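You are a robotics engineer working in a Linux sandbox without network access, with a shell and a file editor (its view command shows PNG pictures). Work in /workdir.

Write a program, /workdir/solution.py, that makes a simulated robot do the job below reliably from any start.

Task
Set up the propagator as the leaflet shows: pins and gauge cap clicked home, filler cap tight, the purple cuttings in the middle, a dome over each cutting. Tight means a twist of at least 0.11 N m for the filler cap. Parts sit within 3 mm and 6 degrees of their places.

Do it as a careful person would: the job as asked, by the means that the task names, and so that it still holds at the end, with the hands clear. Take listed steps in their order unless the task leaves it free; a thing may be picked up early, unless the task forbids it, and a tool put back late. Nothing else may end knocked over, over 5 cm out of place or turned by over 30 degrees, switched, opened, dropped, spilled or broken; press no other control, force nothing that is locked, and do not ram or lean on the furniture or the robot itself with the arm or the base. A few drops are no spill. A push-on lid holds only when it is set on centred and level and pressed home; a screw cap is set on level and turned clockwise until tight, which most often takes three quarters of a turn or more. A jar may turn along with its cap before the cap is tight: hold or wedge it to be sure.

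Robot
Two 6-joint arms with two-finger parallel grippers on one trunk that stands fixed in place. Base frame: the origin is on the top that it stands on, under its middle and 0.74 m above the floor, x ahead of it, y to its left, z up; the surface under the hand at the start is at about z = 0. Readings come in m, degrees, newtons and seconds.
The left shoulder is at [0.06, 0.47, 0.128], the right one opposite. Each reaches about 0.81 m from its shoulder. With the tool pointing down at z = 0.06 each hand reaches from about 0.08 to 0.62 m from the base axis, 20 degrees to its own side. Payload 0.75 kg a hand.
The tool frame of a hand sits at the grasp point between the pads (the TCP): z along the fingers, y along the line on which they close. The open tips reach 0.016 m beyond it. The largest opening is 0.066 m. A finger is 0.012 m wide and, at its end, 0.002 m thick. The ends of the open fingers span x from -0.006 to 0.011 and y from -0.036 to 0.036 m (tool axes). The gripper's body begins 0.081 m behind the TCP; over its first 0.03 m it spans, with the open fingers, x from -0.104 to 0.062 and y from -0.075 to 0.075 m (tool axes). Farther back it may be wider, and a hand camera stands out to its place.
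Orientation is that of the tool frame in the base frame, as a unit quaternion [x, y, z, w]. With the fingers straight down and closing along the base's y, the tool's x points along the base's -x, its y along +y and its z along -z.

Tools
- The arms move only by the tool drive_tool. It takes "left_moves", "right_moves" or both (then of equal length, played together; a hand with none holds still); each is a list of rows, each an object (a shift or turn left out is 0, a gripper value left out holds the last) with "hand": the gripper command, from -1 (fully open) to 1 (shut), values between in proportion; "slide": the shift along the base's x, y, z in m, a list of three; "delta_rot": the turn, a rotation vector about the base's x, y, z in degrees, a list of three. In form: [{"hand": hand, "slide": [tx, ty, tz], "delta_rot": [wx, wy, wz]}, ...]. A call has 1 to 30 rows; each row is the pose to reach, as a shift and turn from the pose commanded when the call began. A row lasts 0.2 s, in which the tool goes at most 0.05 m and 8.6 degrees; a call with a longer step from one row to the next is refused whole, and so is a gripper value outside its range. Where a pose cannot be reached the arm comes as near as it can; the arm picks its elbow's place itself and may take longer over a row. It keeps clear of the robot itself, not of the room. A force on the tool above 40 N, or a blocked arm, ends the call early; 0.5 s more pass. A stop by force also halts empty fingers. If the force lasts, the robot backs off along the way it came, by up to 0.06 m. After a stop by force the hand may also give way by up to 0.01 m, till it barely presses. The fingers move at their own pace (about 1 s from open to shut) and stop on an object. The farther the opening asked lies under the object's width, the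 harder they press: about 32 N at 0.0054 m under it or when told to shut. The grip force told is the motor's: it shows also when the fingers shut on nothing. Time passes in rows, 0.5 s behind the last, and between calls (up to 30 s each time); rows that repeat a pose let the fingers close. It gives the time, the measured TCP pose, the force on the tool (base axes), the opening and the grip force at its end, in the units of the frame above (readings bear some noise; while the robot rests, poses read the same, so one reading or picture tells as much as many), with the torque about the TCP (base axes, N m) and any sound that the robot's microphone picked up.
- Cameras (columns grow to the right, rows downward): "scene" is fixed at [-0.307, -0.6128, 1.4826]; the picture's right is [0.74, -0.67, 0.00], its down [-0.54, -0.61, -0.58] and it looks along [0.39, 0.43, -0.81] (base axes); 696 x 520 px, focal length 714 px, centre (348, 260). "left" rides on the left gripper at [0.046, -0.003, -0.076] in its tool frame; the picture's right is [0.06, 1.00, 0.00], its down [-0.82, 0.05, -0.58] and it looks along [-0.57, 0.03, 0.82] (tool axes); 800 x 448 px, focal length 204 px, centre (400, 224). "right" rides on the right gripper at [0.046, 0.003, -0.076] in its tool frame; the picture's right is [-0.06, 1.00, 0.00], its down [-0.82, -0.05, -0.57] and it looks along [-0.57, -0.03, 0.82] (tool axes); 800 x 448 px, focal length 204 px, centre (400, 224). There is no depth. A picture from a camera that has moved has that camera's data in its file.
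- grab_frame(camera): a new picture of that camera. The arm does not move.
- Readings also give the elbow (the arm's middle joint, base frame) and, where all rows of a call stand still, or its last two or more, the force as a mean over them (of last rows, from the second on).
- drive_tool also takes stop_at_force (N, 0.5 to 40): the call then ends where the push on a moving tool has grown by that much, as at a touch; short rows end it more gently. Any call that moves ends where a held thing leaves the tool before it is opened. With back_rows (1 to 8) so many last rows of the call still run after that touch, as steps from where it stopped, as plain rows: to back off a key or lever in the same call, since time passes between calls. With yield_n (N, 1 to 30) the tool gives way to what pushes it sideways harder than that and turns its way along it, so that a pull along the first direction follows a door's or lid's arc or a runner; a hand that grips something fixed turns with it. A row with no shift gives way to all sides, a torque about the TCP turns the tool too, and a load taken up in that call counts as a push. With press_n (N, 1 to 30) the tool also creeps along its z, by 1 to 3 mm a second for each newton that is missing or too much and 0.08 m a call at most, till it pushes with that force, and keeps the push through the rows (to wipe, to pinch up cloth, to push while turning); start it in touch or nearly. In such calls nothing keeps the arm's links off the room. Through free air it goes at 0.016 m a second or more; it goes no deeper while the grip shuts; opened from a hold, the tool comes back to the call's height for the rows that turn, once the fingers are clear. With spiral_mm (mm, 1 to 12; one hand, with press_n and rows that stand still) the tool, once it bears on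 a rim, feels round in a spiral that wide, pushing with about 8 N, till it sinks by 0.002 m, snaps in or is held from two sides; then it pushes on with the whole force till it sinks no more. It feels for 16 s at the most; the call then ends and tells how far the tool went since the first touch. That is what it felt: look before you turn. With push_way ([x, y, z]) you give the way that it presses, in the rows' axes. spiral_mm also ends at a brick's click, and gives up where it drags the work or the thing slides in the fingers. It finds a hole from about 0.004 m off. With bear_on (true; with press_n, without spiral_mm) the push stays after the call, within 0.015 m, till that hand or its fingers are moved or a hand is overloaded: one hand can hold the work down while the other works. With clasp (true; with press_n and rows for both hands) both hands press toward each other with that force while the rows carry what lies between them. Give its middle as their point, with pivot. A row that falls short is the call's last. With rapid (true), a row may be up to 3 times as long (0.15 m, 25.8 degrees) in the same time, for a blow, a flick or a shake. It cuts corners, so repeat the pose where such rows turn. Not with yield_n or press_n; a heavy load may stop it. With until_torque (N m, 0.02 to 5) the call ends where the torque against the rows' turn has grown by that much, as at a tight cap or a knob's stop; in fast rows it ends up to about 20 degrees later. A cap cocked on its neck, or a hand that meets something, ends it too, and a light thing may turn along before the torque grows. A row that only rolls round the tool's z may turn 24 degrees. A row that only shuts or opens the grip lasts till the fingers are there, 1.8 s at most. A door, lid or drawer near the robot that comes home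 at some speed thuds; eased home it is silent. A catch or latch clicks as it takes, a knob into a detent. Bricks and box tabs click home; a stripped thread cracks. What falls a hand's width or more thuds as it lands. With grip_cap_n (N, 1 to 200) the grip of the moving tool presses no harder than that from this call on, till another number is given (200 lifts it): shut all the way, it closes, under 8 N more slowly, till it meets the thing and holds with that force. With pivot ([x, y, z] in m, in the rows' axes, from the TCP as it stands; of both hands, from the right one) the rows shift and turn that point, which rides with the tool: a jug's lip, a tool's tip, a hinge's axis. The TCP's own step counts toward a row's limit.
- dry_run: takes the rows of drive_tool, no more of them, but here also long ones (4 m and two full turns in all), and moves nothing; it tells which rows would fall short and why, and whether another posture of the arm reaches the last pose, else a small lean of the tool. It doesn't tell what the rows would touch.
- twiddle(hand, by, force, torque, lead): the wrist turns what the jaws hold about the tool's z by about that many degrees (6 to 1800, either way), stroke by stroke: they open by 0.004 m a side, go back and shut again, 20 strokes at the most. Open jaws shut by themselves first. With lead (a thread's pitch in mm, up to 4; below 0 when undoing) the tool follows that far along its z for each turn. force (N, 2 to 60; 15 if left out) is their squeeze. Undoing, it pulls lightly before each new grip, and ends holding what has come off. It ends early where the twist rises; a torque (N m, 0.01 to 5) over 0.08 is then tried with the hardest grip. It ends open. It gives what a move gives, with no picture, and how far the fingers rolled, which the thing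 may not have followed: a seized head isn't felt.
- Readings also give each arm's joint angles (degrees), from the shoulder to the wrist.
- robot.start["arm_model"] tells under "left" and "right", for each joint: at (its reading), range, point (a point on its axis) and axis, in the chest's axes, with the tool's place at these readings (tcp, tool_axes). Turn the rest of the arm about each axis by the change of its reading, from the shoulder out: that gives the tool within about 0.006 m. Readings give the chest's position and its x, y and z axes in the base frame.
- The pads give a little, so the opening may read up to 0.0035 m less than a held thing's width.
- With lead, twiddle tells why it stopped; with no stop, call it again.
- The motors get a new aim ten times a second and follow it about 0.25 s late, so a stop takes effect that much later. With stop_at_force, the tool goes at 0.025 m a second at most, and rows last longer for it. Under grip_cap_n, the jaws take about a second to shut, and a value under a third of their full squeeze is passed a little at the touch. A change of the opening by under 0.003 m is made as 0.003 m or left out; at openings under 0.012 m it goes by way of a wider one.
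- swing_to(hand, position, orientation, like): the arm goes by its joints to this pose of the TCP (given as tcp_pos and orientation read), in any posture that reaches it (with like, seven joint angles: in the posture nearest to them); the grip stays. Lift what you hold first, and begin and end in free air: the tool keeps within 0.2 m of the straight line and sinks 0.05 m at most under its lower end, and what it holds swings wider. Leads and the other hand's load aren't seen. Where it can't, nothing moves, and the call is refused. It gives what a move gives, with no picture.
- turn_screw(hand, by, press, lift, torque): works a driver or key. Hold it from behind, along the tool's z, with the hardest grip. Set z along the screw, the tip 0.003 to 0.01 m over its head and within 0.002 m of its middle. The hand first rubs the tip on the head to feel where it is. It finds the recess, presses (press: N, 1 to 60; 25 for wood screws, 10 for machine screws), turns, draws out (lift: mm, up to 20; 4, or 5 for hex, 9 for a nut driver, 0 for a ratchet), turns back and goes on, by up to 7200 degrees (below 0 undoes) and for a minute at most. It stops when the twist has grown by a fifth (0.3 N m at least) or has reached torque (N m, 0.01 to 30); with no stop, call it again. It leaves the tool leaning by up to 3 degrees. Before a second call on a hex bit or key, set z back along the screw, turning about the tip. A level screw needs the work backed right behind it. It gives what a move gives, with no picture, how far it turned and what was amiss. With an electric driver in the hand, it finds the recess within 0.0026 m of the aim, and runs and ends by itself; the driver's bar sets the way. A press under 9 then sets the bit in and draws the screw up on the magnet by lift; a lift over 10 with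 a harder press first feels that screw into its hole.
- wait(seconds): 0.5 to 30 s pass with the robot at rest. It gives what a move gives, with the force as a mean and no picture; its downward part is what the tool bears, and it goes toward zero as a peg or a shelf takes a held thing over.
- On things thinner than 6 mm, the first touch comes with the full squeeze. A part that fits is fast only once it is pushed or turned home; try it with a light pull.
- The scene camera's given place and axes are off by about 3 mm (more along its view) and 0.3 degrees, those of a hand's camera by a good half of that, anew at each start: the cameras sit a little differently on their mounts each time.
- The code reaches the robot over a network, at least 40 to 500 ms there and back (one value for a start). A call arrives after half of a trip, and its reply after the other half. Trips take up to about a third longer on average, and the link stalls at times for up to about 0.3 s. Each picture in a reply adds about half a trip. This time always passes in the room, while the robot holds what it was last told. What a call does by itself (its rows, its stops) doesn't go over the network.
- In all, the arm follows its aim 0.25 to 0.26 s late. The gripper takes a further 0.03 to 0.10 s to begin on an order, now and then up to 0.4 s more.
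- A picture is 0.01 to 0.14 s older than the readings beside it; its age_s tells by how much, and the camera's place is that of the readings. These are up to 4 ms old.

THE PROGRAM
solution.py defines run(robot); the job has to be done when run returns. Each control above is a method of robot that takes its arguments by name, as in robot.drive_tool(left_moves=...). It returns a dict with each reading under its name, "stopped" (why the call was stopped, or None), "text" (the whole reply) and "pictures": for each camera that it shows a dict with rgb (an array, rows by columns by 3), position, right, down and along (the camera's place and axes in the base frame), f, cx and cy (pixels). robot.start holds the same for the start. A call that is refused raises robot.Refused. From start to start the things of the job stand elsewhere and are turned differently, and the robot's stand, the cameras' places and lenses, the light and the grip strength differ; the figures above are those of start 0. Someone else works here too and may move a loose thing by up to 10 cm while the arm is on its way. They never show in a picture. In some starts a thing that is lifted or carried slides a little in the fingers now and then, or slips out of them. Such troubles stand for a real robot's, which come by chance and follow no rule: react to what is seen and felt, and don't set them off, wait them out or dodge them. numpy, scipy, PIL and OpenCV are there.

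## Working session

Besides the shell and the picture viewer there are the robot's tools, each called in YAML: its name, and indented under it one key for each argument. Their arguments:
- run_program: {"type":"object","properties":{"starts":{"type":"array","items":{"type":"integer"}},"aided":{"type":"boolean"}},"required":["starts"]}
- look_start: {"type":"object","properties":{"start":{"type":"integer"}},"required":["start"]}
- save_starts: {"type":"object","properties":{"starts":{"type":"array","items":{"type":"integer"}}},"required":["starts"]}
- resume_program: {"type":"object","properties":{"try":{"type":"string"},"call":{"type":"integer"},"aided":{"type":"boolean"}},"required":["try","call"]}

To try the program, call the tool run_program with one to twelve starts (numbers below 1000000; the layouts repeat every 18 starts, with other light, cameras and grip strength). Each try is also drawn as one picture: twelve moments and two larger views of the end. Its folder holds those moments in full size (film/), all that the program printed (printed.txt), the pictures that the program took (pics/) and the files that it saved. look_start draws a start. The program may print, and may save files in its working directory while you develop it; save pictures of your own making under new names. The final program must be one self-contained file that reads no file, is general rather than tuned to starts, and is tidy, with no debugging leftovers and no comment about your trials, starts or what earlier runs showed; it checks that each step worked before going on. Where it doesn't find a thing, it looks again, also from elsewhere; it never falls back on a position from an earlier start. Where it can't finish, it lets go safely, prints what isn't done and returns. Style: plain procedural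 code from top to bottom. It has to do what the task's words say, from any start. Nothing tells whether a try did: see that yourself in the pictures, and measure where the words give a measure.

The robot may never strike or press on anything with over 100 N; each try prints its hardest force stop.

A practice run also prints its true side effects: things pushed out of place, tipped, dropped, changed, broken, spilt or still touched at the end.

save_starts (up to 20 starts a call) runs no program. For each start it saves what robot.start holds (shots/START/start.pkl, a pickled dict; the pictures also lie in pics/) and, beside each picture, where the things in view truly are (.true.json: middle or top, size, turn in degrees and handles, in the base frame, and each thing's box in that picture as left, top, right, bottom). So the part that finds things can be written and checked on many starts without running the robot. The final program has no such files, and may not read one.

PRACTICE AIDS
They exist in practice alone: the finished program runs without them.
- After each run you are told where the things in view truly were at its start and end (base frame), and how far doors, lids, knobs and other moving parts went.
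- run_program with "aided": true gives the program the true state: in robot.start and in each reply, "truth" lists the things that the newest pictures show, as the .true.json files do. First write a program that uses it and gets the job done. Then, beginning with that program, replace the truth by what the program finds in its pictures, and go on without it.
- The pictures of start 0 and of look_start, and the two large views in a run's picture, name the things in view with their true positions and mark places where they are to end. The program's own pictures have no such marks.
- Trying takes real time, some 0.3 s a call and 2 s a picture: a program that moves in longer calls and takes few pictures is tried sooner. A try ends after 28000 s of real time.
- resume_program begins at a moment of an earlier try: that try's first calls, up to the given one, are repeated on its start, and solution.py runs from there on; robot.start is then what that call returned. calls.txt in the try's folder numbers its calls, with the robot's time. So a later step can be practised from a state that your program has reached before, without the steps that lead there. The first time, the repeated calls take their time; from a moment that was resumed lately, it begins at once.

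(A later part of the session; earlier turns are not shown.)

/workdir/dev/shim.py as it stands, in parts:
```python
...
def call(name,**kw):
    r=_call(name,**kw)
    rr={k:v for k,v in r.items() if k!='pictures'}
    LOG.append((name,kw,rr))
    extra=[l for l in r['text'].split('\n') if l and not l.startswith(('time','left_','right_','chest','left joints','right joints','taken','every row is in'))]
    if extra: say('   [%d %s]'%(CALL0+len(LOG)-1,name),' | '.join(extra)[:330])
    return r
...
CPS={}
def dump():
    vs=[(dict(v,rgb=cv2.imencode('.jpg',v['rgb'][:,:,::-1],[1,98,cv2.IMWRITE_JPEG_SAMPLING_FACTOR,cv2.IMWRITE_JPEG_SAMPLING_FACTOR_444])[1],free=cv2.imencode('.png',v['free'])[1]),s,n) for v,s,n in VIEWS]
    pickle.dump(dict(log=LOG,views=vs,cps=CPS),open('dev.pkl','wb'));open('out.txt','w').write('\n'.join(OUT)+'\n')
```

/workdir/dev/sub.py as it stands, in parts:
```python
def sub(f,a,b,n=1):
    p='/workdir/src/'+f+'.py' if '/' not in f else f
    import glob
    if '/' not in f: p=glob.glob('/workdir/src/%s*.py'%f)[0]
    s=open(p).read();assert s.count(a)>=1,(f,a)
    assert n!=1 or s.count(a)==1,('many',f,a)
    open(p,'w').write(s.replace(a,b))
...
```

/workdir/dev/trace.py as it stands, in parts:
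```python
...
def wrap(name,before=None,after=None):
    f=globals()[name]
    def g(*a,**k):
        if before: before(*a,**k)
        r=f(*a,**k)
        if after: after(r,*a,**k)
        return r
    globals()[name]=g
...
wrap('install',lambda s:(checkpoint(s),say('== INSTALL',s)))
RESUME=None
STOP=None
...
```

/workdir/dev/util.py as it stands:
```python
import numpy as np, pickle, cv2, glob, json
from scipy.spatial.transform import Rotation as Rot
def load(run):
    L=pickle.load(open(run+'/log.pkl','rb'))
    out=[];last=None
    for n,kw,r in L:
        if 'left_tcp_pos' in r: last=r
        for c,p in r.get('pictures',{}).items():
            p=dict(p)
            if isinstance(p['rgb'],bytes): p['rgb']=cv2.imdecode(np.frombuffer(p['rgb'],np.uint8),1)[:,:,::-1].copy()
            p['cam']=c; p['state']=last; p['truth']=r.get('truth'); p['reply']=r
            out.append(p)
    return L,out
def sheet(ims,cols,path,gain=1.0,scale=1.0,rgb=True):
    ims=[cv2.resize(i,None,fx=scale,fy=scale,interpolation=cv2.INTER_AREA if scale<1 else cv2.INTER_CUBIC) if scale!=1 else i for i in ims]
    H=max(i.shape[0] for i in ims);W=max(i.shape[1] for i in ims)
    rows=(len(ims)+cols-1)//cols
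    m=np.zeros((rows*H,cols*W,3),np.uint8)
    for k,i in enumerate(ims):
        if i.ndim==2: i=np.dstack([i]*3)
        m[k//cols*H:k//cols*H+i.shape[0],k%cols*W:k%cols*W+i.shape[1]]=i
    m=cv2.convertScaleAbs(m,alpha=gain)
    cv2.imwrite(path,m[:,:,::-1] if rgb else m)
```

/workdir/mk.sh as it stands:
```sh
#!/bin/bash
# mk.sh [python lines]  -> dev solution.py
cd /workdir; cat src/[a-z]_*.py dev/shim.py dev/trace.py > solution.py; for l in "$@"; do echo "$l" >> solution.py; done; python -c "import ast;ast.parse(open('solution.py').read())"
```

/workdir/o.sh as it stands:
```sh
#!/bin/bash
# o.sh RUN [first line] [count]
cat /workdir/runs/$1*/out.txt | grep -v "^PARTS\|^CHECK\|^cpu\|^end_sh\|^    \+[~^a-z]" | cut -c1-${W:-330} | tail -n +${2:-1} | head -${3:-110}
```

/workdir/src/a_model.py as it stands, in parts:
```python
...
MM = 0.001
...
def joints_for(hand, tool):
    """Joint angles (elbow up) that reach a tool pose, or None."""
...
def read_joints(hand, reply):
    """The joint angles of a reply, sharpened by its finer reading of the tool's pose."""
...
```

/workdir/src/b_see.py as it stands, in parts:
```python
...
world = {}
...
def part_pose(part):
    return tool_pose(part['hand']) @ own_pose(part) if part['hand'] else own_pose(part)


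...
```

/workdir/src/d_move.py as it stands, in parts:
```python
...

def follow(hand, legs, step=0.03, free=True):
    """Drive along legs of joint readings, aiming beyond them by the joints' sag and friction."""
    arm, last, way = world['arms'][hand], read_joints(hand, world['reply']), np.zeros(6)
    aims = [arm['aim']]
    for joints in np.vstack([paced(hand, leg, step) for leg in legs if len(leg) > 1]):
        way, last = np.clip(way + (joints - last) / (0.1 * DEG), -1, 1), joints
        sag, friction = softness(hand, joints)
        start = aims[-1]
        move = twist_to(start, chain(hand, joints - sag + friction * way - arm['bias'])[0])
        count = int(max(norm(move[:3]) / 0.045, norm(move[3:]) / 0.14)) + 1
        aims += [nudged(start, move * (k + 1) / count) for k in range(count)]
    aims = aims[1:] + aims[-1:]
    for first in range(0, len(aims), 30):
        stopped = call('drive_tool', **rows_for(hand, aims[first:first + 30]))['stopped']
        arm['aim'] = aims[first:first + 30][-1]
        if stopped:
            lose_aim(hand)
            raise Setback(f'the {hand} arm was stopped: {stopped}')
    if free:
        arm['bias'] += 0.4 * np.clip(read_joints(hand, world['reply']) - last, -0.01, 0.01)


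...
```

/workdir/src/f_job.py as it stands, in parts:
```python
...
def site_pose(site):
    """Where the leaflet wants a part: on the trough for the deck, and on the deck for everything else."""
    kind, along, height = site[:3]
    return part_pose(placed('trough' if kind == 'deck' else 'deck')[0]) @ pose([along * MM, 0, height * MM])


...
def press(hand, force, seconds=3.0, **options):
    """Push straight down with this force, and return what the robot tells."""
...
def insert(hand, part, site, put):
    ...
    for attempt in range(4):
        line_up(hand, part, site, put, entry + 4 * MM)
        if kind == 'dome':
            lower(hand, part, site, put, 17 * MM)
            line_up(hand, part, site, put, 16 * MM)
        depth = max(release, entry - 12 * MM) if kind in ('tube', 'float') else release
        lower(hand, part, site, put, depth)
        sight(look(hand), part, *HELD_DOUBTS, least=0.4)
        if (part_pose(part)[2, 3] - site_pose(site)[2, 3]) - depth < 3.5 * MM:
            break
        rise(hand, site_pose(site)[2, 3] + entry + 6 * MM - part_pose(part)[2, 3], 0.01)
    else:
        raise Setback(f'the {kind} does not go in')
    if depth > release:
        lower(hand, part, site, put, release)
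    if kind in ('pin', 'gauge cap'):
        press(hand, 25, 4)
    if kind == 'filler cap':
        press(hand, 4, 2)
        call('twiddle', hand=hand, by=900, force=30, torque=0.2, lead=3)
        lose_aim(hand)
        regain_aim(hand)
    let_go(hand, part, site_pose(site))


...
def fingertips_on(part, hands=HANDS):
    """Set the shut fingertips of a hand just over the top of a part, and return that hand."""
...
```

```bash
cd /workdir && cat src/c_find.py; cat dev/show.py dev/E.py dev/sub.py
```

```text
# ---------------------------------------------------------------- finding things

COUNT = {'deck': 1, 'trough': 1, 'pin': 2, 'filler cap': 1, 'tube': 1, 'float': 1, 'gauge cap': 1,
         'pot': 4, 'cutting': 4, 'dome': 4}
# The tilts of its axis at which a part can rest on the table.
TILTS = {'deck': [0], 'trough': [0], 'pin': [90], 'filler cap': [0], 'tube': [0, 86], 'float': [0, 90],
         'gauge cap': [0, 90], 'pot': [0, 68], 'cutting': [0, 90], 'dome': [0, 90]}
CELL = 2 * MM
TABLE_X, TABLE_Y = CELL * np.arange(-48, 372), CELL * np.arange(-240, 378)


def resting(kind, tilt, yaw=0.0, place=(0, 0)):
    """The pose of a part on the table with its middle over a place."""
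    axes = turn(UP * yaw) @ turn([0, tilt * DEG, 0])
    size = SHAPE[kind]['size'][SHAPE[kind]['colour'] != 'hole']
    lowest = (size[:, 1:3] * np.cos(tilt * DEG) - size[:, 3:5] * np.sin(tilt * DEG)).min()
    lowest = lowest if tilt else -3 * MM * (kind in RACKED)
    return pose([*(place - axes[:2, 2] * HEIGHT[kind] / 2), -lowest], axes)


def resting_doubt(kind, tilt, across):
    if tilt:
        return doubt(across, 0.3, 1.5, 2.5 * across)
    return doubt(across, 1.2, 0.7, 1) if kind in RACKED else doubt(across, 0.05, 0.1, 0.5 * across)


def floor_maps(views, layers):
    """For each (colour, height): how well the views agree that this colour is at that height over the table."""
    sums = {layer: np.zeros((2, len(TABLE_X), len(TABLE_Y)), np.float32) for layer in layers}
    for view in views:
        camera = camera_pose(view)
        for colour, height in layers:
            plane = np.column_stack([[0, CELL, 0], [CELL, 0, 0], [TABLE_X[0], TABLE_Y[0], height] - camera[:3, 3]])
            lens = np.array([[view['f'], 0, view['centre'][0]], [0, view['f'], view['centre'][1]], [0, 0, 1]])
            mapping = lens @ camera[:3, :3].T @ plane
            free, like = (cv2.warpPerspective(image, mapping, (len(TABLE_Y), len(TABLE_X)),
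                                              flags=cv2.INTER_LINEAR | cv2.WARP_INVERSE_MAP)
                          for image in (view['free'], np.clip(likeness(view, colour), -2, 2)))
            dx, dy, dz = TABLE_X[:, None] - camera[0, 3], TABLE_Y - camera[1, 3], height - camera[2, 3]
            ahead = dx * camera[0, 2] + dy * camera[1, 2] + dz * camera[2, 2] > 0
            weight = free * ahead / (dx ** 2 + dy ** 2 + dz ** 2) ** 1.5
            sums[colour, height] += [like * weight, weight]
    return {layer: total / (weight + 5) for layer, (total, weight) in sums.items()}


def cross_sections(kind, tilt):
    """For each colour of a resting part: (colour, height) and a stencil of its widest cross-section."""
    frame, sections = resting(kind, tilt), {}
    count = int(np.hypot(HEIGHT[kind] / 2, RADIUS[kind]) / CELL) + 6
    x, y = np.mgrid[-count:count + 1, -count:count + 1] * CELL
    for body in filter(None, (SHAPE[kind], CLEAR_SHAPE.get(kind))):
        for colour in set(body['colour']) - {'hole', 'side', 'rim', 'thread'}:
            size = body['size'][body['colour'] == colour]
            height = apply(frame, UP * size[size[:, 3:].sum(1).argmax(), 1:3].mean())[2]
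            own = {key: values[np.isin(body['colour'], (colour, 'hole'))] for key, values in body.items()}
            inside = contains(own, apply(inverse(frame), np.dstack([x, y, height + 0 * x])))
            around = ndimage.binary_dilation(inside, iterations=4) & ~ndimage.binary_dilation(inside)
            sections[colour, round(height, 3)] = (inside / inside.sum() - around / around.sum()).astype(np.float32)
    return sections


def sightings(views, kinds, near=None):
    """Poses (kind, tilt, frame) at which the views show the colour and footprint of a part."""
    stances = {(kind, tilt): cross_sections(kind, tilt) for kind in kinds for tilt in TILTS[kind]}
    maps, found = floor_maps(views, {layer for sections in stances.values() for layer in sections}), []
    for (kind, tilt), sections in stances.items():
        long = SHAPE[kind]['box'].any()
        yaws = np.arange(0, 180, 2.0) if long else np.arange(0, 360, 15.0) if tilt else [0.0]
        best, best_yaw = np.zeros((2, len(TABLE_X), len(TABLE_Y)), np.float32)
        for yaw in yaws:
            score = np.mean([cv2.filter2D(maps[layer], -1, ndimage.rotate(stencil, yaw, reshape=False, order=1))
                             for layer, stencil in sections.items()], 0)
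            best_yaw, best = np.where(score > best, yaw, best_yaw), np.maximum(score, best)
        if near is not None:
            best *= np.hypot(TABLE_X[:, None] - near[0], TABLE_Y - near[1]) < 0.2
        peaks = np.argwhere((best == ndimage.maximum_filter(best, 13)) & (best > 0.13))
        for i, j in sorted(peaks, key=lambda peak: -best[tuple(peak)])[:1 if long else COUNT[kind] + 4]:
            yaw = best_yaw[i, j]
            for yaw in [yaw - 180] if kind == 'trough' else [yaw, yaw - 180] if tilt or long else [0]:
                found.append((kind, tilt, resting(kind, tilt, yaw * DEG, (TABLE_X[i], TABLE_Y[j]))))
    return found


def remember():
    return world['mean'].copy(), world['cov'].copy()


def recall(memory):
    world['mean'], world['cov'] = memory[0].copy(), memory[1].copy()


def clearest_views(part, views, most):
    """The nearest views that have the part's middle in the open."""
    ranked = []
    for view in views:
        camera = camera_pose(view)
        pixel, depth = project(view, camera, middle(part)[None])
        if depth[0] > 0.02 and sample(view['free'], pixel)[0]:
            ranked.append((norm(middle(part) - camera[:3, 3]), len(ranked), view))
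    return [view for _, _, view in sorted(ranked)[:most]]


def leaf_shares(part, views):
    """How much of the place of a cutting's leaves looks purple, and how much green."""
    spots = apply(part_pose(part), np.mgrid[-4:5:4, -4:5:4, 65:91:5].reshape(3, -1).T * MM)
    votes, seen = np.zeros(2), 1.0
    for view in clearest_views(part, views, 5):
        pixels = project(view, camera_pose(view), spots)[0]
        votes += [sample(likeness(view, colour), pixels).sum() for colour in ('purple', 'lime')]
        seen += sample(view['free'], pixels).sum()
    return votes / seen


def end_share(deck, views):
    """How well the filler neck and the tube's hole fit, which alone tell the deck's ends apart."""
    found = [[0.0]]
    for view in clearest_views(deck, views, 6):
        edges = part_edges(deck, view)
        if len(edges['points']):
            offsets, clear = edge_offsets(view, edges, 1.5)
            local = apply(inverse(own_pose(deck)), edges['points'])
            found.append((clear * (abs(offsets) < 1))[np.hypot(abs(local[:, 0]) - TUBE_X * MM, local[:, 1]) < 0.012])
    return np.concatenate(found).mean()


def try_sighting(kind, tilt, frame, views):
    """How well a sighting's whole shape fits the views, and its sharpened pose. The belief stays as it was."""
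    memory, shares = remember(), []
    part = new_part(kind, frame, resting_doubt(kind, tilt, 2))
    for view in clearest_views(part, views, 4):
        begin_view(view)
        shares.append(match(view, part, (2, 1.5), least=0.4))
        if len(shares) == 2 and max(share or 0 for share in shares) < 0.25:
            break
    frame, shares = own_pose(part), sorted(share for share in shares if share is not None)
    quality = np.mean(shares[-3:]) * (1 if len(shares) > 1 else 0.8) if shares else 0.0
    if kind == 'cutting':
        leaves = leaf_shares(part, views).max()
        quality = (0.35 * quality + 0.65 * leaves) * ramp(leaves, 0.3, 0.6)
    if kind == 'deck':
        quality = (quality + end_share(part, views)) / 2
    recall(memory)
    return quality, frame


def overlap(part, other):
    """Whether two parts claim the same spot on the table."""
    if 'trough' in (part['kind'], other['kind']) or 'deck' in (part['kind'], other['kind']):
        return part['kind'] == other['kind']
    return norm(middle(part) - middle(other)) < 0.7 * (RADIUS[part['kind']] + RADIUS[other['kind']]) + 8 * MM


def missing_kinds():
    return [kind for kind in COUNT if sum(part['kind'] == kind for part in world['parts']) < COUNT[kind]]


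def find_parts(views, kinds, near=None):
    """Add the missing parts of these kinds that the views show, the best fitting first."""
    tried = [(*try_sighting(*sighting, views), *sighting[:2]) for sighting in sightings(views, kinds, near)]
    for quality, frame, kind, tilt in sorted(tried, key=lambda entry: -entry[0]):
        if quality > 0.42 and kind in missing_kinds():
            part = new_part(kind, frame, resting_doubt(kind, tilt, 1.5))
            if not any(overlap(part, other) for other in world['parts']):
                part.update(quality=quality, purple=kind == 'cutting' and np.argmax(leaf_shares(part, views)) == 0)
                world['parts'].append(part)


def calibrate_on_deck(views):
    """Bring the cameras' first large errors down by the deck alone, always taking the best view next."""
    seeds = []
    for view in [view for view in views if view['hand'] == 'left'][:4]:
        for kind, tilt, frame in sightings([view], ['deck']):
            memory = remember()
            part = new_part(kind, frame, doubt(15, 0.05, 0.1, 3))
            share = match(view, part, (5, 3, 2, 1.5)) or 0
            seeds.append((share * np.sqrt(len(part_edges(part, view)['pixels'])), len(seeds), frame))
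            recall(memory)
    if not seeds:
        return False
    deck = new_part('deck', max(seeds)[2], doubt(15, 0.05, 0.1, 3))
    for hand in HANDS:
        waiting = [view for view in views if view['hand'] == hand]
        while waiting:
            gains = []
            for view in waiting:
                memory = remember()
                share = match(view, deck, (5, 3, 2, 1.5)) or 0
                gains.append((share > 0.5) * share ** 3 * np.sqrt(len(part_edges(deck, view)['pixels'])))
                recall(memory)
            if max(gains) == 0:
                break
            view = waiting.pop(int(np.argmax(gains)))
            begin_view(view)
            match(view, deck, (5, 3, 2, 1.5), least=0.5)
    return True


def refine(view, parts, reach=0.4):
    """Match the nearer of these parts in a view."""
    begin_view(view)
    eye = camera_pose(view)[:3, 3]
    for part in sorted(parts, key=lambda part: norm(middle(part) - eye) - RADIUS[part['kind']]):
        if norm(middle(part) - eye) < reach:
            match(view, part, (2, 1.5), least=0.55)


# ---------------------------------------------------------------- the room left by other things

VOXEL = 3 * CELL
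LEAFLET_SLOPE, LEAFLET_HEIGHT = np.tan(60 * DEG), 0.29


def carved_heights(views):
    """The heights of whatever else stands on the table: space that no view shows to be empty."""
    centres = np.stack(np.meshgrid(TABLE_X[1::3], TABLE_Y[1::3], np.arange(VOXEL / 2, 0.14, VOXEL), indexing='ij'), -1)
    bare = np.argwhere(floor_maps(views, [('table', 0.0)])['table', 0.0] > 0.7)
    rim = cv2.convexHull(bare.astype(np.int32))[:, 0] * CELL + [TABLE_X[0], TABLE_Y[0]]
    rim = np.vstack([segment([*a, 0], [*b, 0], 0.01)[:, :3] for a, b in zip(rim, np.roll(rim, 1, 0))])
    empty, filled = np.zeros((2,) + centres.shape[:3], np.float32)
    for view in views:
        camera = camera_pose(view)
        telling = np.zeros_like(view['free'])
        for value, points in [(1, rim)] + [(0, apply(part_pose(part), hull_points(part['kind'], 3 * MM)))
                                           for part in world['parts']]:
            pixels, depth = project(view, camera, points)
            if (depth > 0.01).sum() > 2:
                cv2.fillConvexPoly(telling, cv2.convexHull(pixels[depth > 0.01].astype(np.int32)), value)
        table = cv2.erode(likeness(view, 'table'), np.ones((2, 2)))
        pixels, depth = project(view, camera, centres)
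        pixels = pixels.reshape(len(pixels), -1, 2)
        weight = (depth > 0.01) / np.maximum(norm(centres - camera[:3, 3], axis=3) / 0.3, 1) ** 3
        empty += weight * sample(table, pixels).reshape(weight.shape)
        filled += weight * sample((1 - table) * telling * view['free'], pixels).reshape(weight.shape)
    solid = (filled > 1.0) & (empty < 0.25)
    solid = np.logical_and.accumulate(ndimage.binary_closing(np.pad(solid, 2, 'edge'))[2:-2, 2:-2, 2:-2], 2)
    return np.kron(ndimage.binary_opening(solid, np.ones((2, 2, 1))).sum(2) * VOXEL, np.ones((3, 3)))


def printed_points(views):
    """Places of marks that two views both show."""
    seen, points = [], [np.zeros((0, 3))]
    for view in views:
        grey = np.clip((view['rgb'] / view['white']).mean(2) * 200, 0, 255).astype(np.uint8)
        keys, marks = cv2.SIFT_create(1500, contrastThreshold=0.02).detectAndCompute(grey, view['free'])
        if not keys:
            continue
        camera, spots = camera_pose(view), (np.array([key.pt for key in keys]) - view['centre']) / view['f']
        eye, rays = camera[:3, 3], unit(np.column_stack([spots, np.ones(len(spots))])) @ camera[:3, :3].T
        for other_eye, other_rays, other_marks in seen:
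            if 0.05 < norm(other_eye - eye) < 0.35:
                pairs = cv2.BFMatcher(crossCheck=True).match(marks, other_marks)
                pairs = np.array([(p.queryIdx, p.trainIdx) for p in pairs if p.distance < 250], int).reshape(-1, 2)
                first, second = rays[pairs[:, 0]], other_rays[pairs[:, 1]]
                normal = np.cross(first, second)
                sine = np.maximum(norm(normal, axis=1), 1e-6)
                reach = (np.cross(other_eye - eye, second) * normal).sum(1) / sine ** 2
                meet = (abs(normal @ (other_eye - eye)) < 1.5 * MM * sine) & (reach > 0.1) & (sine > 0.17)
                points.append(eye + first[meet] * reach[meet, None])
        seen.append((eye, rays, marks))
    return np.vstack(points)


def leaflet_heights(views):
    """The leaflets are as white as the table, so they are found by their print: many marks in one leaning plane."""
    points = printed_points(views)
    points = points[(points[:, 0] > 0.45) & (points[:, 2] > 0.02) & (points[:, 2] < LEAFLET_HEIGHT)]
    for part in world['parts']:
        points = points[norm(points[:, :2] - middle(part)[:2], axis=1) > 0.035]
    feet, sides = points[:, 0] - points[:, 2] / LEAFLET_SLOPE, points[:, 1]
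    heights = np.zeros((len(TABLE_X), len(TABLE_Y)))
    for foot, side in zip(feet, sides):
        beside = abs(sides - side) < 0.04
        if (beside & (abs(feet - foot) < 2.5 * MM)).sum() > max(6, 0.25 * beside.sum()):
            strip = abs(TABLE_Y - side) < 0.035
            slope = np.clip((TABLE_X[:, None] - foot) * LEAFLET_SLOPE, 0, LEAFLET_HEIGHT)
            heights[:, strip] = np.maximum(heights[:, strip], slope)
    return heights


def solid_points(solid, margin=0.0):
    """Points around one solid of a part, in the part's frame."""
    colour, (is_box, x, z0, z1, a, b) = solid[0], np.array(solid[1]) * MM
    points = []
    for z in np.linspace(z0 - margin, z1 + margin, int((z1 - z0) / 0.02) + 2):
        if is_box:
            points += [[along, side * (b + margin), z] for along in np.linspace(-a - margin, a + margin, 19)
                       for side in (-1, 0, 1)]
        else:
            radius = np.interp(z, (z0, z1), (a, b)) + margin + (colour == 'leaf') * 4 * MM
            points += list(circle(x, z, radius, 0.01)[:, :3])
    return np.array(points)


def hull_points(kind, margin=0.0):
    return np.vstack([solid_points(solid, margin) for solid in SOLIDS[kind] + CLEAR_SOLIDS.get(kind, [])
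                      if solid[0] != 'hole'])


def understand(views):
    """From the first round of pictures: the cameras' errors, the parts and the room."""
    for view in views:
        match(view, None, (10, 5, 2, 1.5) if view is views[0] or view['hand'] != last else (2, 1.5), least=0.6)
        last = view['hand']
    for view in views:
        mask_fingers(view)
    if not calibrate_on_deck(views):
        return
    for _ in range(2):
        find_parts(views, missing_kinds())
        for view in views:
            refine(view, world['parts'])
    world['room'] = np.maximum(carved_heights(views), leaflet_heights(views))
from E import *
# show.py RUN cols size  v[:kind[:radius_mm]] ...   (kind '-' = no overlay)
D=loaddev(sys.argv[1]);cols=int(sys.argv[2]);size=int(sys.argv[3]);ims=[]
for a in sys.argv[4:]:
    a=a.split(':');n=int(a[0]);v=D['views'][n][0];s=D['views'][n][1] or next((x[1] for x in D['views'][n::-1] if x[1]),None) or list(D['cps'].values())[0];restore(s)
    kinds=a[1].replace('_',' ').split(',') if len(a)>1 else [];C=camera_pose(v);T=true_tool(v['hand'],v['joints'])
    ps=[p for p in world['parts'] if p['kind'] in kinds and p['hand'] in(None,v['hand'])]
    if len(a)>2:
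        c=project(v,C,apply(T,[PINCH+[0,0,float(a[3])*MM if len(a)>3 else 0]]))[0][0];r=float(a[2]);W=H=size;S=size/2/r
    else: c=np.array([400,224]);S=size/800;W,H=size,int(448*S)
    M=np.array([[S,0,W/2-S*c[0]],[0,S,H/2-S*c[1]]]);im=bright(cv2.warpAffine(v['rgb'],M,(W,H),flags=cv2.INTER_CUBIC),v)
    for p in ps:
        e=part_edges(p,v)
        if not len(e['pixels']): continue
        off,cl=edge_offsets(v,e,1.5)
        for u,o,k in zip(e['pixels'],off,cl): cv2.circle(im,tuple(np.round((u*S+M[:,2])*16).astype(int)),18,(0,255,0) if k>.5 and abs(o)<1 else (255,0,255),-1,cv2.LINE_AA,4)
    cv2.putText(im,a[0],(3,15),0,.5,(255,255,0));ims.append(im)
sheet(ims,cols,'/workdir/v/a.png')
import sys,os,time
from util import load,sheet,pickle,glob,json
for f in sorted(glob.glob('/workdir/src/[a-z]_*.py')): exec(compile(open(f).read(),f,'exec'))
np.set_printoptions(suppress=True,linewidth=200,precision=2)
def bright(im,v): return (255*np.clip(im/v['white']*.8,0,1)**.8).astype(np.uint8)
def overlay(view,edges,size=400,offs=None,box=None):
    u=edges['pixels']
    if len(u)==0: return np.zeros((size,size,3),np.uint8)
    c=(u.min(0)+u.max(0))/2;r=(u.max(0)-u.min(0)).max()/2+8
    if box is not None: c,r=box
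    S=size/2/r;M=np.array([[S,0,size/2-S*c[0]],[0,S,size/2-S*c[1]]])
    im=bright(cv2.warpAffine(view['rgb'],M,(size,size),flags=cv2.INTER_CUBIC),view)
    for k,(p,n,i) in enumerate(zip(u,edges['normals'],edges['inside'])):
        q=p*S+M[:,2];col=(255,255,0) if i=='' else (0,255,255) if i in('ring','clear') else (255,0,255)
        cv2.circle(im,tuple(np.round(q*16).astype(int)),20,col,-1,cv2.LINE_AA,4)
    return im
KIND={'propagator trough':'trough','propagator deck':'deck','wick pot':'pot','green cutting':'cutting','purple cutting':'cutting','plant dome':'dome','gauge tube':'tube','gauge float':'float'}
def truth_frame(t): return pose([*t['centre'][:2],t['foot_top_z'][0]],turn(UP*t['yaw']*DEG))
def lying(c,yaw,kind): 
    R=turn(UP*yaw*DEG)@turn([0,np.pi/2,0]);return pose(np.array([c[0],c[1],RADIUS[kind]])-R[:,2]*HEIGHT[kind]/2,R)
def views_of(run):
    L,P=load('/workdir/runs/'+run);return L,[make_view(p['cam'],p,p['state']) if p['cam']!='scene' else None for p in P]
def loadw(run):
    w,V,L=pickle.load(open('/tmp/w_%s.pkl'%run,'rb'));world.clear();world.update(w)
    T={}
    for n,kw,r in L:
        for t in r.get('truth') or []: T[(t['name'],tuple(t['centre']))]=t
    return V,L,list(T.values())
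def crops(V,point,n=4,size=220,rad=.06,colour=None,part=None):
    point=np.array(point,float);out=[]
    c=[]
    for v in V:
        C=camera_pose(v);u,d=project(v,C,point[None])
        if d[0]>.02 and sample(v['free'],u)[0]: c.append((norm(point-C[:3,3]),len(c),v,u[0],d[0]))
    for _,_,v,u,d in sorted(c)[:n]:
        r=rad*v['f']/d;S=size/2/r;M=np.array([[S,0,size/2-S*u[0]],[0,S,size/2-S*u[1]]])
        if part is not None: im=overlay(v,part_edges(part,v),size,box=(u,r))
        elif colour: im=np.dstack([(255*np.clip(cv2.warpAffine(likeness(v,colour),M,(size,size)),0,1)).astype(np.uint8)]*3)
        else: im=bright(cv2.warpAffine(v['rgb'],M,(size,size),flags=cv2.INTER_CUBIC),v)
        out.append(im)
    return out+[np.zeros((size,size,3),np.uint8)]*(n-len(out))
def loaddev(run):
    D=pickle.load(open(glob.glob('/workdir/runs/%s*/dev.pkl'%run)[0],'rb'))
    for v,s,n in D['views']: v['rgb']=cv2.imdecode(v['rgb'],1)[:,:,::-1].copy();v['free']=cv2.imdecode(v['free'],0)
    return D
def restore(s):
    world.clear();world.update(pickle.loads(s));world['cache']={}
    if world.get('room') is not None: world['room']=world['room']*1e-3
def sub(f,a,b,n=1):
    p='/workdir/src/'+f+'.py' if '/' not in f else f
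    import glob
    if '/' not in f: p=glob.glob('/workdir/src/%s*.py'%f)[0]
    s=open(p).read();assert s.count(a)>=1,(f,a)
    assert n!=1 or s.count(a)==1,('many',f,a)
    open(p,'w').write(s.replace(a,b))
def between(f,a,b,new):
    import glob
    p=glob.glob('/workdir/src/%s*.py'%f)[0];s=open(p).read();i=s.index(a);j=s.index(b,i) if b else len(s);open(p,'w').write(s[:i]+new+s[j:])
```

```bash
cd /workdir && sed -i "s/'taken','every row is in'/'taken','every row is in','stops so far'/" dev/shim.py && ./o.sh 016 1 200 | grep -v "stops so far" | tail -90; ls runs | tail -8; ls v start0/pics
```

```text
== INSTALL ('pin', -166, -6.2)
PLAN 123 pin@[166 -69   8] ax[-1.   -0.06 -0.02] right take yaw-176 tilt1 put yaw59 tilt0 via [ 0.185 -0.05   0.008]
  v0 see pin [0.97, 0.97, 0.97]  [0.4 0.1 0. ] [ 0.  -0.1  0.2]
  v1 see pin [0.95, 0.95, 0.95]  [ 0.2 -0.   0. ] [ 0.  -0.1 -0. ]
  shut 15.3 32.1
  v2 held pin [0.94, 0.94, 0.93]  [-0.1 -0.2 -0.5] [0.  0.6 0.4]
  v3 held pin [0.97, 0.97, 0.96]  [ 0.   0.2 -0.1] [-0.   0.4 -0.2]
PLAN 147 pin@[194 -34   8] ax[0.5  0.87 0.  ] left take yaw-120 tilt48 put yaw84 tilt41 
  v4 see pin [0.98, 0.97, 0.98]  [ 1.   1.8 -0.6] [-0.1  0.   0.1]
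  v5 see pin [0.92, 0.91, 0.91]  [0.3 0.  0. ] [-0.1  0.1  0. ]
  shut 15.3 31.8
  v6 held pin [0.97, 0.97, 0.96]  [-0.5  0.1 -0. ] [0.1 0.1 0.1]
  v7 held pin [0.9, 0.9, 0.25]  [ 0.5  0.  -0.1] [-0.1 -0.  -0.1]
  v8 held pin [0.6, 0.6, 0.3]  [ 0.   0.  -0.1] [-0.1  0.3 -0.1]
  lined 167 [ 0.19  0.06 25.69]
  lower 10.0 above 1.9 off [-0.16  0.57 11.94]
  v9 held pin [0.7, 0.7, 0.22]  [ 0.   0.  -0.2] [-0.1 -0.  -0.1]
   [171 drive_tool] heard: snap
  pressed (25, 4) [-0.34  0.14 -9.09]
  v10 see pin [0.76, 0.77, 0.8, 0.22]  [ 0.3 -0.5  0.1] [0.1 0.2 0. ]
  MISFIT 177 pin [0.62 0.07 0.24]
  shut 0.0 24.9
  pressed (28, 5) [-0.08  0.36 -0.9 ]
  v11 see pin [0.65, 0.54, 0.39, 0.49]  [-0.1  0.3 -0. ] [0.1 0.3 0. ]
  MISFIT 190 pin [ 0.05 -0.01  0.61]
== INSTALL ('pin', 166, -6.2)
PLAN 193 pin@[ 142 -148    9] ax[-0.77 -0.64 -0.  ] right take yaw39 tilt48 put yaw-50 tilt41 
  v12 see pin [0.93, 0.94, 0.94]  [0.7 0.  0.1] [ 0.2 -0.2  0.1]
  v13 see pin [0.89, 0.89, 0.89]  [ 0.2 -0.1  0. ] [ 0.1 -0.1 -0. ]
  shut 15.3 32.5
  v14 held pin [0.96, 0.95, 0.98]  [-0.3  0.  -0.2] [ 0.2 -0.2  0.2]
  v15 held pin [0.91, 0.91, 0.91]  [ 0.4  0.  -0.2] [-0.1  0.3 -0.1]
  v16 held pin [0.67, 0.67, 0.72]  [ 0.4  0.  -0.2] [0. 0. 0.]
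  v17 held pin [0.62, 0.62, 0.69]  [ 0.1 -0.  -0.1] [0.1 0.2 0. ]
  v18 held pin [0.59, 0.61, 0.72]  [1.2 0.1 1.4] [-0.4  2.3 -0.3]
  v19 held pin [0.78, 0.78, 0.78]  [-0.  -0.1  0. ] [0.3 0.3 0.2]
  v20 held pin [0.68, 0.71, 0.7]  [-0.2  0.   0. ] [-0.1  0.4 -0.1]
  lined 236 [-0.61  0.3  25.97]
  lower 10.0 above 3.76 off [-2.15 -0.32 13.85]
  v21 held pin [0.62, 0.62, 0.05]  [-0.   0.1  0.1] [-0.  -0.1 -0. ]
  v22 held pin [0.72, 0.72, 0.74]  [ 0.1 -0.   0. ] [ 0.2 -0.   0.1]
  v22 see deck [0.77, 0.77, 0.77]  [-1.2  0.1  0. ] [-0.   0.  -0.4]
  v23 held pin [0.67, 0.67, 0.6]  [0.1 0.  0.1] [-0.1  0.  -0. ]
  v24 held pin [0.73, 0.73, 0.63]  [-0.1 -0.  -0.1] [-0.2  0.1 -0.1]
  lined 251 [-0.04  0.6  26.06]
  lower 10.0 above 5.5 off [-1.94 -0.37 15.61]
  v25 held pin [0.63, 0.63, 0.24]  [ 0.1  0.  -0. ] [-0.1 -0.2 -0. ]
  v26 held pin [0.87, 0.87, 0.83]  [0.  0.1 0. ] [-0.1 -0.1 -0. ]
  v27 held pin [0.6, 0.6, 0.75]  [0.1 0.  0.7] [-0.2  0.9 -0.1]
  v28 held pin [0.75, 0.75, 0.66]  [-0.   0.1 -0.1] [-0.3 -0.1  0.4]
  lined 267 [ 0.1   0.09 26.7 ]
  lower 10.0 above 5.79 off [-2.21  0.17 15.85]
  v29 held pin [0.59, 0.59, 0.15]  [ 0.   0.  -0.1] [-0.  -0.1  0. ]
  v30 held pin [0.79, 0.79, 0.83]  [-0.  -0.1 -0.2] [ 0.2 -0.4 -0. ]
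  v31 held pin [0.71, 0.71, 0.24]  [0. 0. 0.] [-0.1  0.2 -0.1]
  v32 held pin [0.75, 0.75, 0.7]  [0.1 0.  0. ] [-0.  0. -0.]
  v33 held pin [0.75, 0.75, 0.66]  [-0.  -0.   0.1] [0.2 0.1 0.1]
  v34 held pin [0.68, 0.68, 0.67]  [-0.  -0.1 -0. ] [-0.1 -0.  -0. ]
  lined 296 [-0.22  0.48 26.55]
  lower 10.0 above 4.63 off [-1.88 -1.07 14.74]
  v35 held pin [0.63, 0.63, 0.2]  [ 0.  0. -0.] [0. 0. 0.]
Traceback (most recent call last):
  File "solution.py", line 1666, in run
  File "solution.py", line 1571, in assemble
  File "solution.py", line 1629, in g
  File "solution.py", line 1528, in install
  File "solution.py", line 1472, in insert
<run_path>.Setback: the pin does not go in

010_start5
010_start8
011_start0
012_start0
013_start0
014_start0
015_start0
016_start0
start0/pics:
000_left.json
000_left.png
000_right.json
000_right.png
000_scene.json
000_scene.png

v:
a.png
b.png
m0.png
m1.png
m2.png
```

```bash
cd /workdir/dev && export OPENBLAS_NUM_THREADS=1 && python show.py 016 3 420 16:pin,deck:75:15 20:pin,deck:75:15 21:pin,deck:75:15 22:pin,deck:75:15 25:pin,deck:75:15 8:pin,deck:75:15
```

```text
(no output)
```

View /workdir/v/a.png

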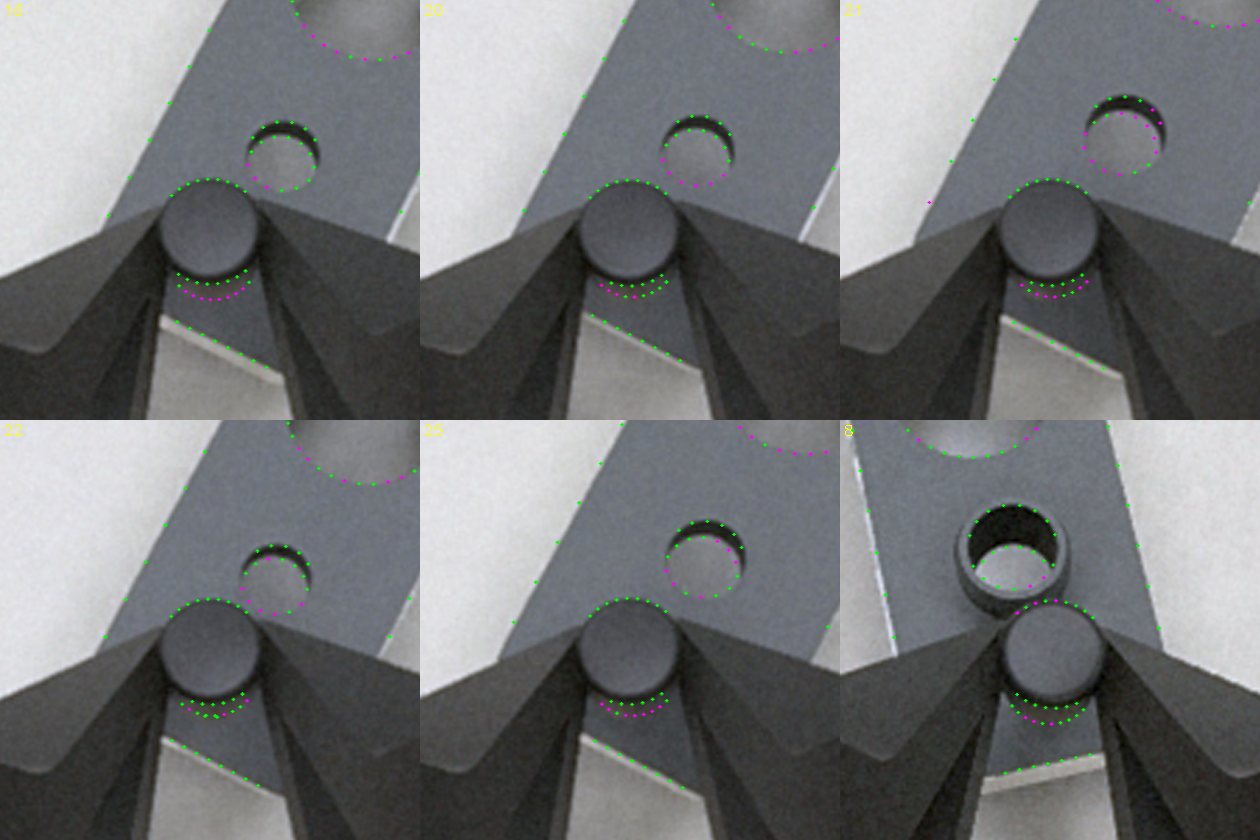

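```bash
cd /workdir/dev && python - <<'E'
from sub import *
sub('d_',"""    if free:
        arm['bias'] += 0.4 * np.clip(read_joints(hand, world['reply']) - last, -0.01, 0.01)
""","""    if free:
        learn(hand, begin, last, way)
""")
sub('d_',"""    arm, last, way = world['arms'][hand], read_joints(hand, world['reply']), np.zeros(6)
    aims = [arm['aim']]
""","""    arm, begin = world['arms'][hand], read_joints(hand, world['reply'])
    aims, last, way = [arm['aim']], begin, np.zeros(6)
""")
sub('d_',"""def follow(hand""","""def learn(hand, begin, goal, way):
    arm = world['arms'][hand]
    arm['bias'] += 0.4 * np.clip(read_joints(hand, world['reply']) - goal, -0.01, 0.01)


def follow(hand""")
sub('f_',"""        if (part_pose(part)[2, 3] - site_pose(site)[2, 3]) - depth < 3.5 * MM:
            break""","""        if part_pose(part)[2, 3] - site_pose(site)[2, 3] < entry - 4 * MM:
            break""")
sub('f_',"""            if kind in ('pin', 'gauge cap'):
                hand = fingertips_on(part)
                press(hand, 28, 5)""","""            if kind in ('pin', 'gauge cap') and off is not None and off[1] > 1:
                hand = fingertips_on(part)
                press(hand, 25, 5)""")
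s=open('/workdir/dev/trace.py').read()
s=s.replace("RESUME=None","""MOVES=[]
wrap('learn',lambda h,b,g,w:MOVES.append((h,b,g,w,read_joints(h,world['reply']),read_aim(h),any(p['hand']==h for p in world['parts']))))
def read_aim(h): return joints_for(h,world['arms'][h]['aim']) if world['arms'][h]['sure'] else None
RESUME=None""")
open('/workdir/dev/trace.py','w').write(s)
sub('/workdir/dev/shim.py',"views=vs,cps=CPS)","views=vs,cps=CPS,moves=MOVES)")
E
cd /workdir && ./mk.sh 'STOP=7'
```

```text
(no output)
```

run_program:
  starts: [0,1,2]

```text
start 0: the program ran to its end; ended at 779 s after 462 calls; force stops 0; side effects: none; picture: runs/017_start0/film.png
truly, at the start (base frame, m): propagator trough middle [0.347, 0.169, 0.03], turned -81.0 degrees; propagator deck middle [0.232, 0.192, 0.013], turned -93.0 degrees; wick pot middle [0.104, -0.061, 0.02], turned 175.0 degrees; green cutting middle [0.261, 0.43, 0.055], turned 91.0 degrees; plant dome middle [0.473, 0.252, 0.046], turned 100.0 degrees; wick pot middle [0.529, -0.087, 0.02], turned -14.0 degrees; purple cutting middle [0.093, 0.285, 0.05], turned 18.0 degrees; plant dome middle [0.473, 0.324, 0.046], turned 101.0 degrees; wick pot middle [0.389, -0.066, 0.02], turned 69.0 degrees; purple cutting middle [0.327, 0.431, 0.055], turned -109.0 degrees; plant dome middle [0.468, 0.164, 0.046], turned 0.0 degrees; wick pot middle [0.502, -0.012, 0.02], turned 94.0 degrees; green cutting middle [0.491, 0.393, 0.05], turned -45.0 degrees; plant dome middle [0.457, 0.074, 0.046], turned -59.0 degrees; gauge tube middle [0.483, -0.184, 0.036], turned 71.0 degrees; gauge float middle [0.403, -0.132, 0.048], turned 90.0 degrees
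truly, at the end (base frame, m): propagator trough middle [0.348, 0.17, 0.03], turned -81.0 degrees; propagator deck middle [0.348, 0.17, 0.065], turned -81.0 degrees; wick pot middle [0.104, -0.061, 0.02], turned 175.0 degrees; green cutting middle [0.261, 0.43, 0.055], turned 91.0 degrees; plant dome middle [0.473, 0.252, 0.046], turned 100.0 degrees; wick pot middle [0.529, -0.087, 0.02], turned -14.0 degrees; purple cutting middle [0.093, 0.285, 0.05], turned 18.0 degrees; plant dome middle [0.473, 0.324, 0.046], turned 101.0 degrees; wick pot middle [0.389, -0.066, 0.02], turned 69.0 degrees; purple cutting middle [0.327, 0.431, 0.055], turned -109.0 degrees; plant dome middle [0.468, 0.164, 0.046], turned 0.0 degrees; wick pot middle [0.502, -0.012, 0.02], turned 94.0 degrees; green cutting middle [0.491, 0.393, 0.05], turned -45.0 degrees; plant dome middle [0.457, 0.074, 0.046], turned -59.0 degrees; gauge tube middle [0.37, 0.037, 0.052], turned 103.0 degrees; gauge float middle [0.369, 0.037, 0.063], turned 81.0 degrees

start 1: the program ran to its end; ended at 532 s after 395 calls; force stops 1, the hardest at 40 N; side effects: planter pin is still touched; planter deck is still touched; planter gauge is still touched; picture: runs/017_start1/film.png
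truly, at the start (base frame, m): propagator trough middle [0.339, 0.131, 0.03], turned -93.0 degrees; propagator deck middle [0.246, 0.14, 0.013], turned -91.0 degrees; wick pot middle [0.127, -0.136, 0.02], turned 147.0 degrees; green cutting middle [0.236, 0.37, 0.055], turned 94.0 degrees; plant dome middle [0.473, 0.286, 0.046], turned -129.0 degrees; wick pot middle [0.556, -0.113, 0.02], turned 27.0 degrees; purple cutting middle [0.17, 0.366, 0.055], turned 174.0 degrees; plant dome middle [0.427, 0.206, 0.046], turned 85.0 degrees; wick pot middle [0.26, -0.105, 0.02], turned -178.0 degrees; purple cutting middle [0.302, 0.375, 0.055], turned -106.0 degrees; plant dome middle [0.446, 0.069, 0.046], turned 24.0 degrees; wick pot middle [0.399, -0.141, 0.02], turned 96.0 degrees; green cutting middle [0.448, 0.355, 0.05], turned -76.0 degrees; plant dome middle [0.451, -0.034, 0.046], turned 76.0 degrees; gauge tube middle [0.184, 0.114, 0.036], turned 111.0 degrees; gauge float middle [0.346, -0.211, 0.048], turned 89.0 degrees
truly, at the end (base frame, m): propagator trough middle [0.339, 0.131, 0.03], turned -93.0 degrees; propagator deck middle [0.339, 0.133, 0.065], turned -93.0 degrees; wick pot middle [0.127, -0.136, 0.02], turned 147.0 degrees; green cutting middle [0.236, 0.37, 0.055], turned 94.0 degrees; plant dome middle [0.473, 0.286, 0.046], turned -129.0 degrees; wick pot middle [0.556, -0.113, 0.02], turned 27.0 degrees; purple cutting middle [0.17, 0.366, 0.055], turned 174.0 degrees; plant dome middle [0.427, 0.206, 0.046], turned 85.0 degrees; wick pot middle [0.26, -0.105, 0.02], turned -178.0 degrees; purple cutting middle [0.302, 0.375, 0.055], turned -106.0 degrees; plant dome middle [0.446, 0.069, 0.046], turned 24.0 degrees; wick pot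 middle [0.399, -0.141, 0.02], turned 96.0 degrees; green cutting middle [0.448, 0.355, 0.05], turned -76.0 degrees; plant dome middle [0.451, -0.034, 0.046], turned 76.0 degrees; gauge tube middle [0.184, 0.114, 0.036], turned 111.0 degrees; gauge float middle [0.346, -0.211, 0.048], turned 89.0 degrees
the left arm was stopped: stopped in row 3 (left hand): the force on the tool passed its limit at 40 N (the readings are from after the stop); the commanded pose is now the measured one
ath>.Setback: the left arm was stopped: stopped in row 3 (left hand): the force on the tool passed its limit at 40 N (the readings are from after the stop); the commanded pose is now the measured one

start 2: the program ran to its end; ended at 396 s after 247 calls; force stops 0; side effects: none; picture: runs/017_start2/film.png
truly, at the start (base frame, m): propagator trough middle [0.295, 0.138, 0.03], turned -89.0 degrees; propagator deck middle [0.193, 0.123, 0.013], turned -88.0 degrees; wick pot middle [0.081, 0.196, 0.02], turned -66.0 degrees; green cutting middle [0.249, 0.382, 0.055], turned 90.0 degrees; plant dome middle [0.4, 0.253, 0.046], turned 109.0 degrees; wick pot middle [0.38, -0.1, 0.02], turned 103.0 degrees; purple cutting middle [0.233, 0.495, 0.05], turned 146.0 degrees; plant dome middle [0.377, 0.181, 0.046], turned 90.0 degrees; wick pot middle [0.487, -0.242, 0.02], turned 117.0 degrees; purple cutting middle [0.315, 0.383, 0.055], turned -110.0 degrees; plant dome middle [0.443, 0.167, 0.046], turned -8.0 degrees; wick pot middle [0.416, 0.001, 0.02], turned -47.0 degrees; green cutting middle [0.451, 0.437, 0.05], turned -125.0 degrees; plant dome middle [0.397, 0.076, 0.046], turned -3.0 degrees; gauge tube middle [0.369, -0.268, 0.036], turned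 -88.0 degrees; gauge float middle [0.353, -0.182, 0.048], turned 90.0 degrees
truly, at the end (base frame, m): propagator trough middle [0.282, 0.134, 0.03], turned -84.0 degrees; propagator deck middle [0.282, 0.134, 0.065], turned -83.0 degrees; wick pot middle [0.081, 0.196, 0.02], turned -66.0 degrees; green cutting middle [0.249, 0.382, 0.055], turned 90.0 degrees; plant dome middle [0.4, 0.253, 0.046], turned 109.0 degrees; wick pot middle [0.38, -0.1, 0.02], turned 103.0 degrees; purple cutting middle [0.233, 0.495, 0.05], turned 146.0 degrees; plant dome middle [0.377, 0.181, 0.046], turned 90.0 degrees; wick pot middle [0.487, -0.242, 0.02], turned 117.0 degrees; purple cutting middle [0.315, 0.383, 0.055], turned -110.0 degrees; plant dome middle [0.443, 0.167, 0.046], turned -8.0 degrees; wick pot middle [0.416, 0.001, 0.02], turned -47.0 degrees; green cutting middle [0.451, 0.437, 0.05], turned -125.0 degrees; plant dome middle [0.397, 0.076, 0.046], turned -3.0 degrees; gauge tube middle [0.369, -0.268, 0.036], turned -88.0 degrees; gauge float middle [0.353, -0.182, 0.048], turned 90.0 degrees
the pin is not in its place
t in its place')
    ~~~~~~~^^^^^^^^^^^^^^^^^^^^^^^^^^^^^^^^^^^^^^^^^^^^^^^^^^^^
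  File "solution.py", line 1351, in require
    raise Setback(trouble)
<run_path>.Setback: the pin is not in its place
```

```bash
cd /workdir && W=260 ./o.sh 017_start0 1 400 | grep -v "^  v[0-9]* \(held\|see\) [a-z ]* \[0.[6-9]" | tail -n +1 | head -90
```

```text
== INSTALL ('deck', 0, 52)
PLAN 92 deck@[232 191  13] left take yaw-3 tilt0 put yaw8 tilt0 
  shut 18.7 32.2
  lined 114 [-0.12 -0.25 11.73]
  lower 0.5 above 0.61 off [-0.3  -0.39  1.12]
  MISFIT 122 deck [0.57 0.06 0.23]
== INSTALL ('pin', -166, -6.2)
PLAN 125 pin@[166 -69   8] ax[-1.   -0.06 -0.02] right take yaw-176 tilt1 put yaw59 tilt0 via [ 0.183 -0.044  0.008]
  shut 15.3 32.1
PLAN 149 pin@[192 -28   8] ax[0.5  0.87 0.  ] left take yaw-120 tilt40 put yaw38 tilt49 
  shut 15.3 32.0
  lined 177 [ 0.34  0.48 25.8 ]
  lower 10.0 above 13.24 off [ 0.97  1.47 23.25]
  lined 187 [-0.12  0.06 25.69]
  lower 10.0 above 2.82 off [ 0.19  0.4  12.82]
   [191 drive_tool] heard: snap
  pressed (25, 4) [  0.18   0.3  -10.06]
  MISFIT 197 pin [ 0.53 -0.13  0.69]
== INSTALL ('pin', 166, -6.2)
PLAN 200 pin@[ 142 -148    8] ax[-0.77 -0.64 -0.01] right take yaw39 tilt48 put yaw-50 tilt41 
  shut 15.3 32.2
  lined 224 [ 0.29 -0.16 24.58]
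  lower 10.0 above 3.75 off [-0.36  0.77 13.83]
  pressed (25, 4) [  0.22   0.04 -10.19]
  MISFIT 234 pin [ 1.07 -0.43  0.82]
== INSTALL ('filler cap', -134, 16)
PLAN 237 filler cap@[285 503   8] left take yaw60 tilt15 put yaw-96 tilt15 
  v58 see filler cap [1.0, 1.0, 1.0]  [-0.2 -0.3  0. ] [ 0. -0.  0.]
  shut 30.7 31.8
  v60 held filler cap [1.0, 1.0, 1.0]  [-0.2  0.1 -0.4] [ 0.1 -1.6  0. ]
  lined 258 [ 0.16  0.19 14.97]
  lower 7.0 above 1.24 off [0.47 0.7  8.2 ]
  lined 270 [-0.21  0.38 14.73]
  lower 7.0 above 0.69 off [0.9  0.23 7.68]
  lined 282 [-0.59 -0.26 15.31]
  lower 7.0 above -0.43 off [0.78 0.4  6.58]
  pressed (4, 2) [ 0.21 -0.18 -2.08]
   [288 twiddle] fingers rolled: 12.0 | strokes: 2 | stopped: the twist at the wrist rose to the torque asked for
  MISFIT 294 filler cap [0.47 1.43 0.31]
== INSTALL ('tube', 134, -36.2)
PLAN 297 tube@[ 481 -187   36] right take yaw29 tilt15 put yaw68 tilt15 
  shut 21.2 18.5
  lined 348 [-1.27  1.04 63.46]
  lower 40.0 above -0.74 off [-1.15  0.44 39.26]
  lower 1.5 above -0.07 off [-0.83 -0.19  1.43]
  MISFIT 357 tube [0.11 0.81 0.72]
== INSTALL ('float', 134, -48)
PLAN 359 float@[ 401 -135   47] right take yaw75 tilt29 put yaw68 tilt30 
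  shut 7.6 22.0
  lined 386 [ 0.29  0.21 87.9 ]
  lower 72.0 above 2.39 off [-0.68  2.73 74.39]
  lower 14.0 above 2.29 off [-1.96  1.19 16.3 ]
  v89 see float [0.3, 0.25, 0.95, 0.95]  [-0.2  0.2 13.7] [-0.7  0.3 -0. ]
  MISFIT 395 float [ 0.81 13.76  0.77]
== INSTALL ('gauge cap', 134, 27.8)
PLAN 398 gauge cap@[358 537  11] ax[-0.97 -0.25  0.01] left take yaw14 tilt0 put yaw-29 tilt0 via [0.163 0.071 0.011]
  shut 20.2 18.0
PLAN 420 gauge cap@[140  84  11] ax[-0.87  0.5   0.  ] left take yaw150 tilt40 put yaw-96 tilt49 
  v94 see gauge cap [0.46, 0.78, 0.78]  [ 3.   2.2 -1.1] [-0.3 -0.6 -0.9]
  shut 21.0 18.2
  lined 451 [-0.36  0.12 15.48]
  lower 6.0 above 0.17 off [ 0.6  -0.03  6.17]
  pressed (25, 4) [  0.09  -9.23 -43.14]
  MISFIT 461 gauge cap [0.76 0.98 1.2 ]
```

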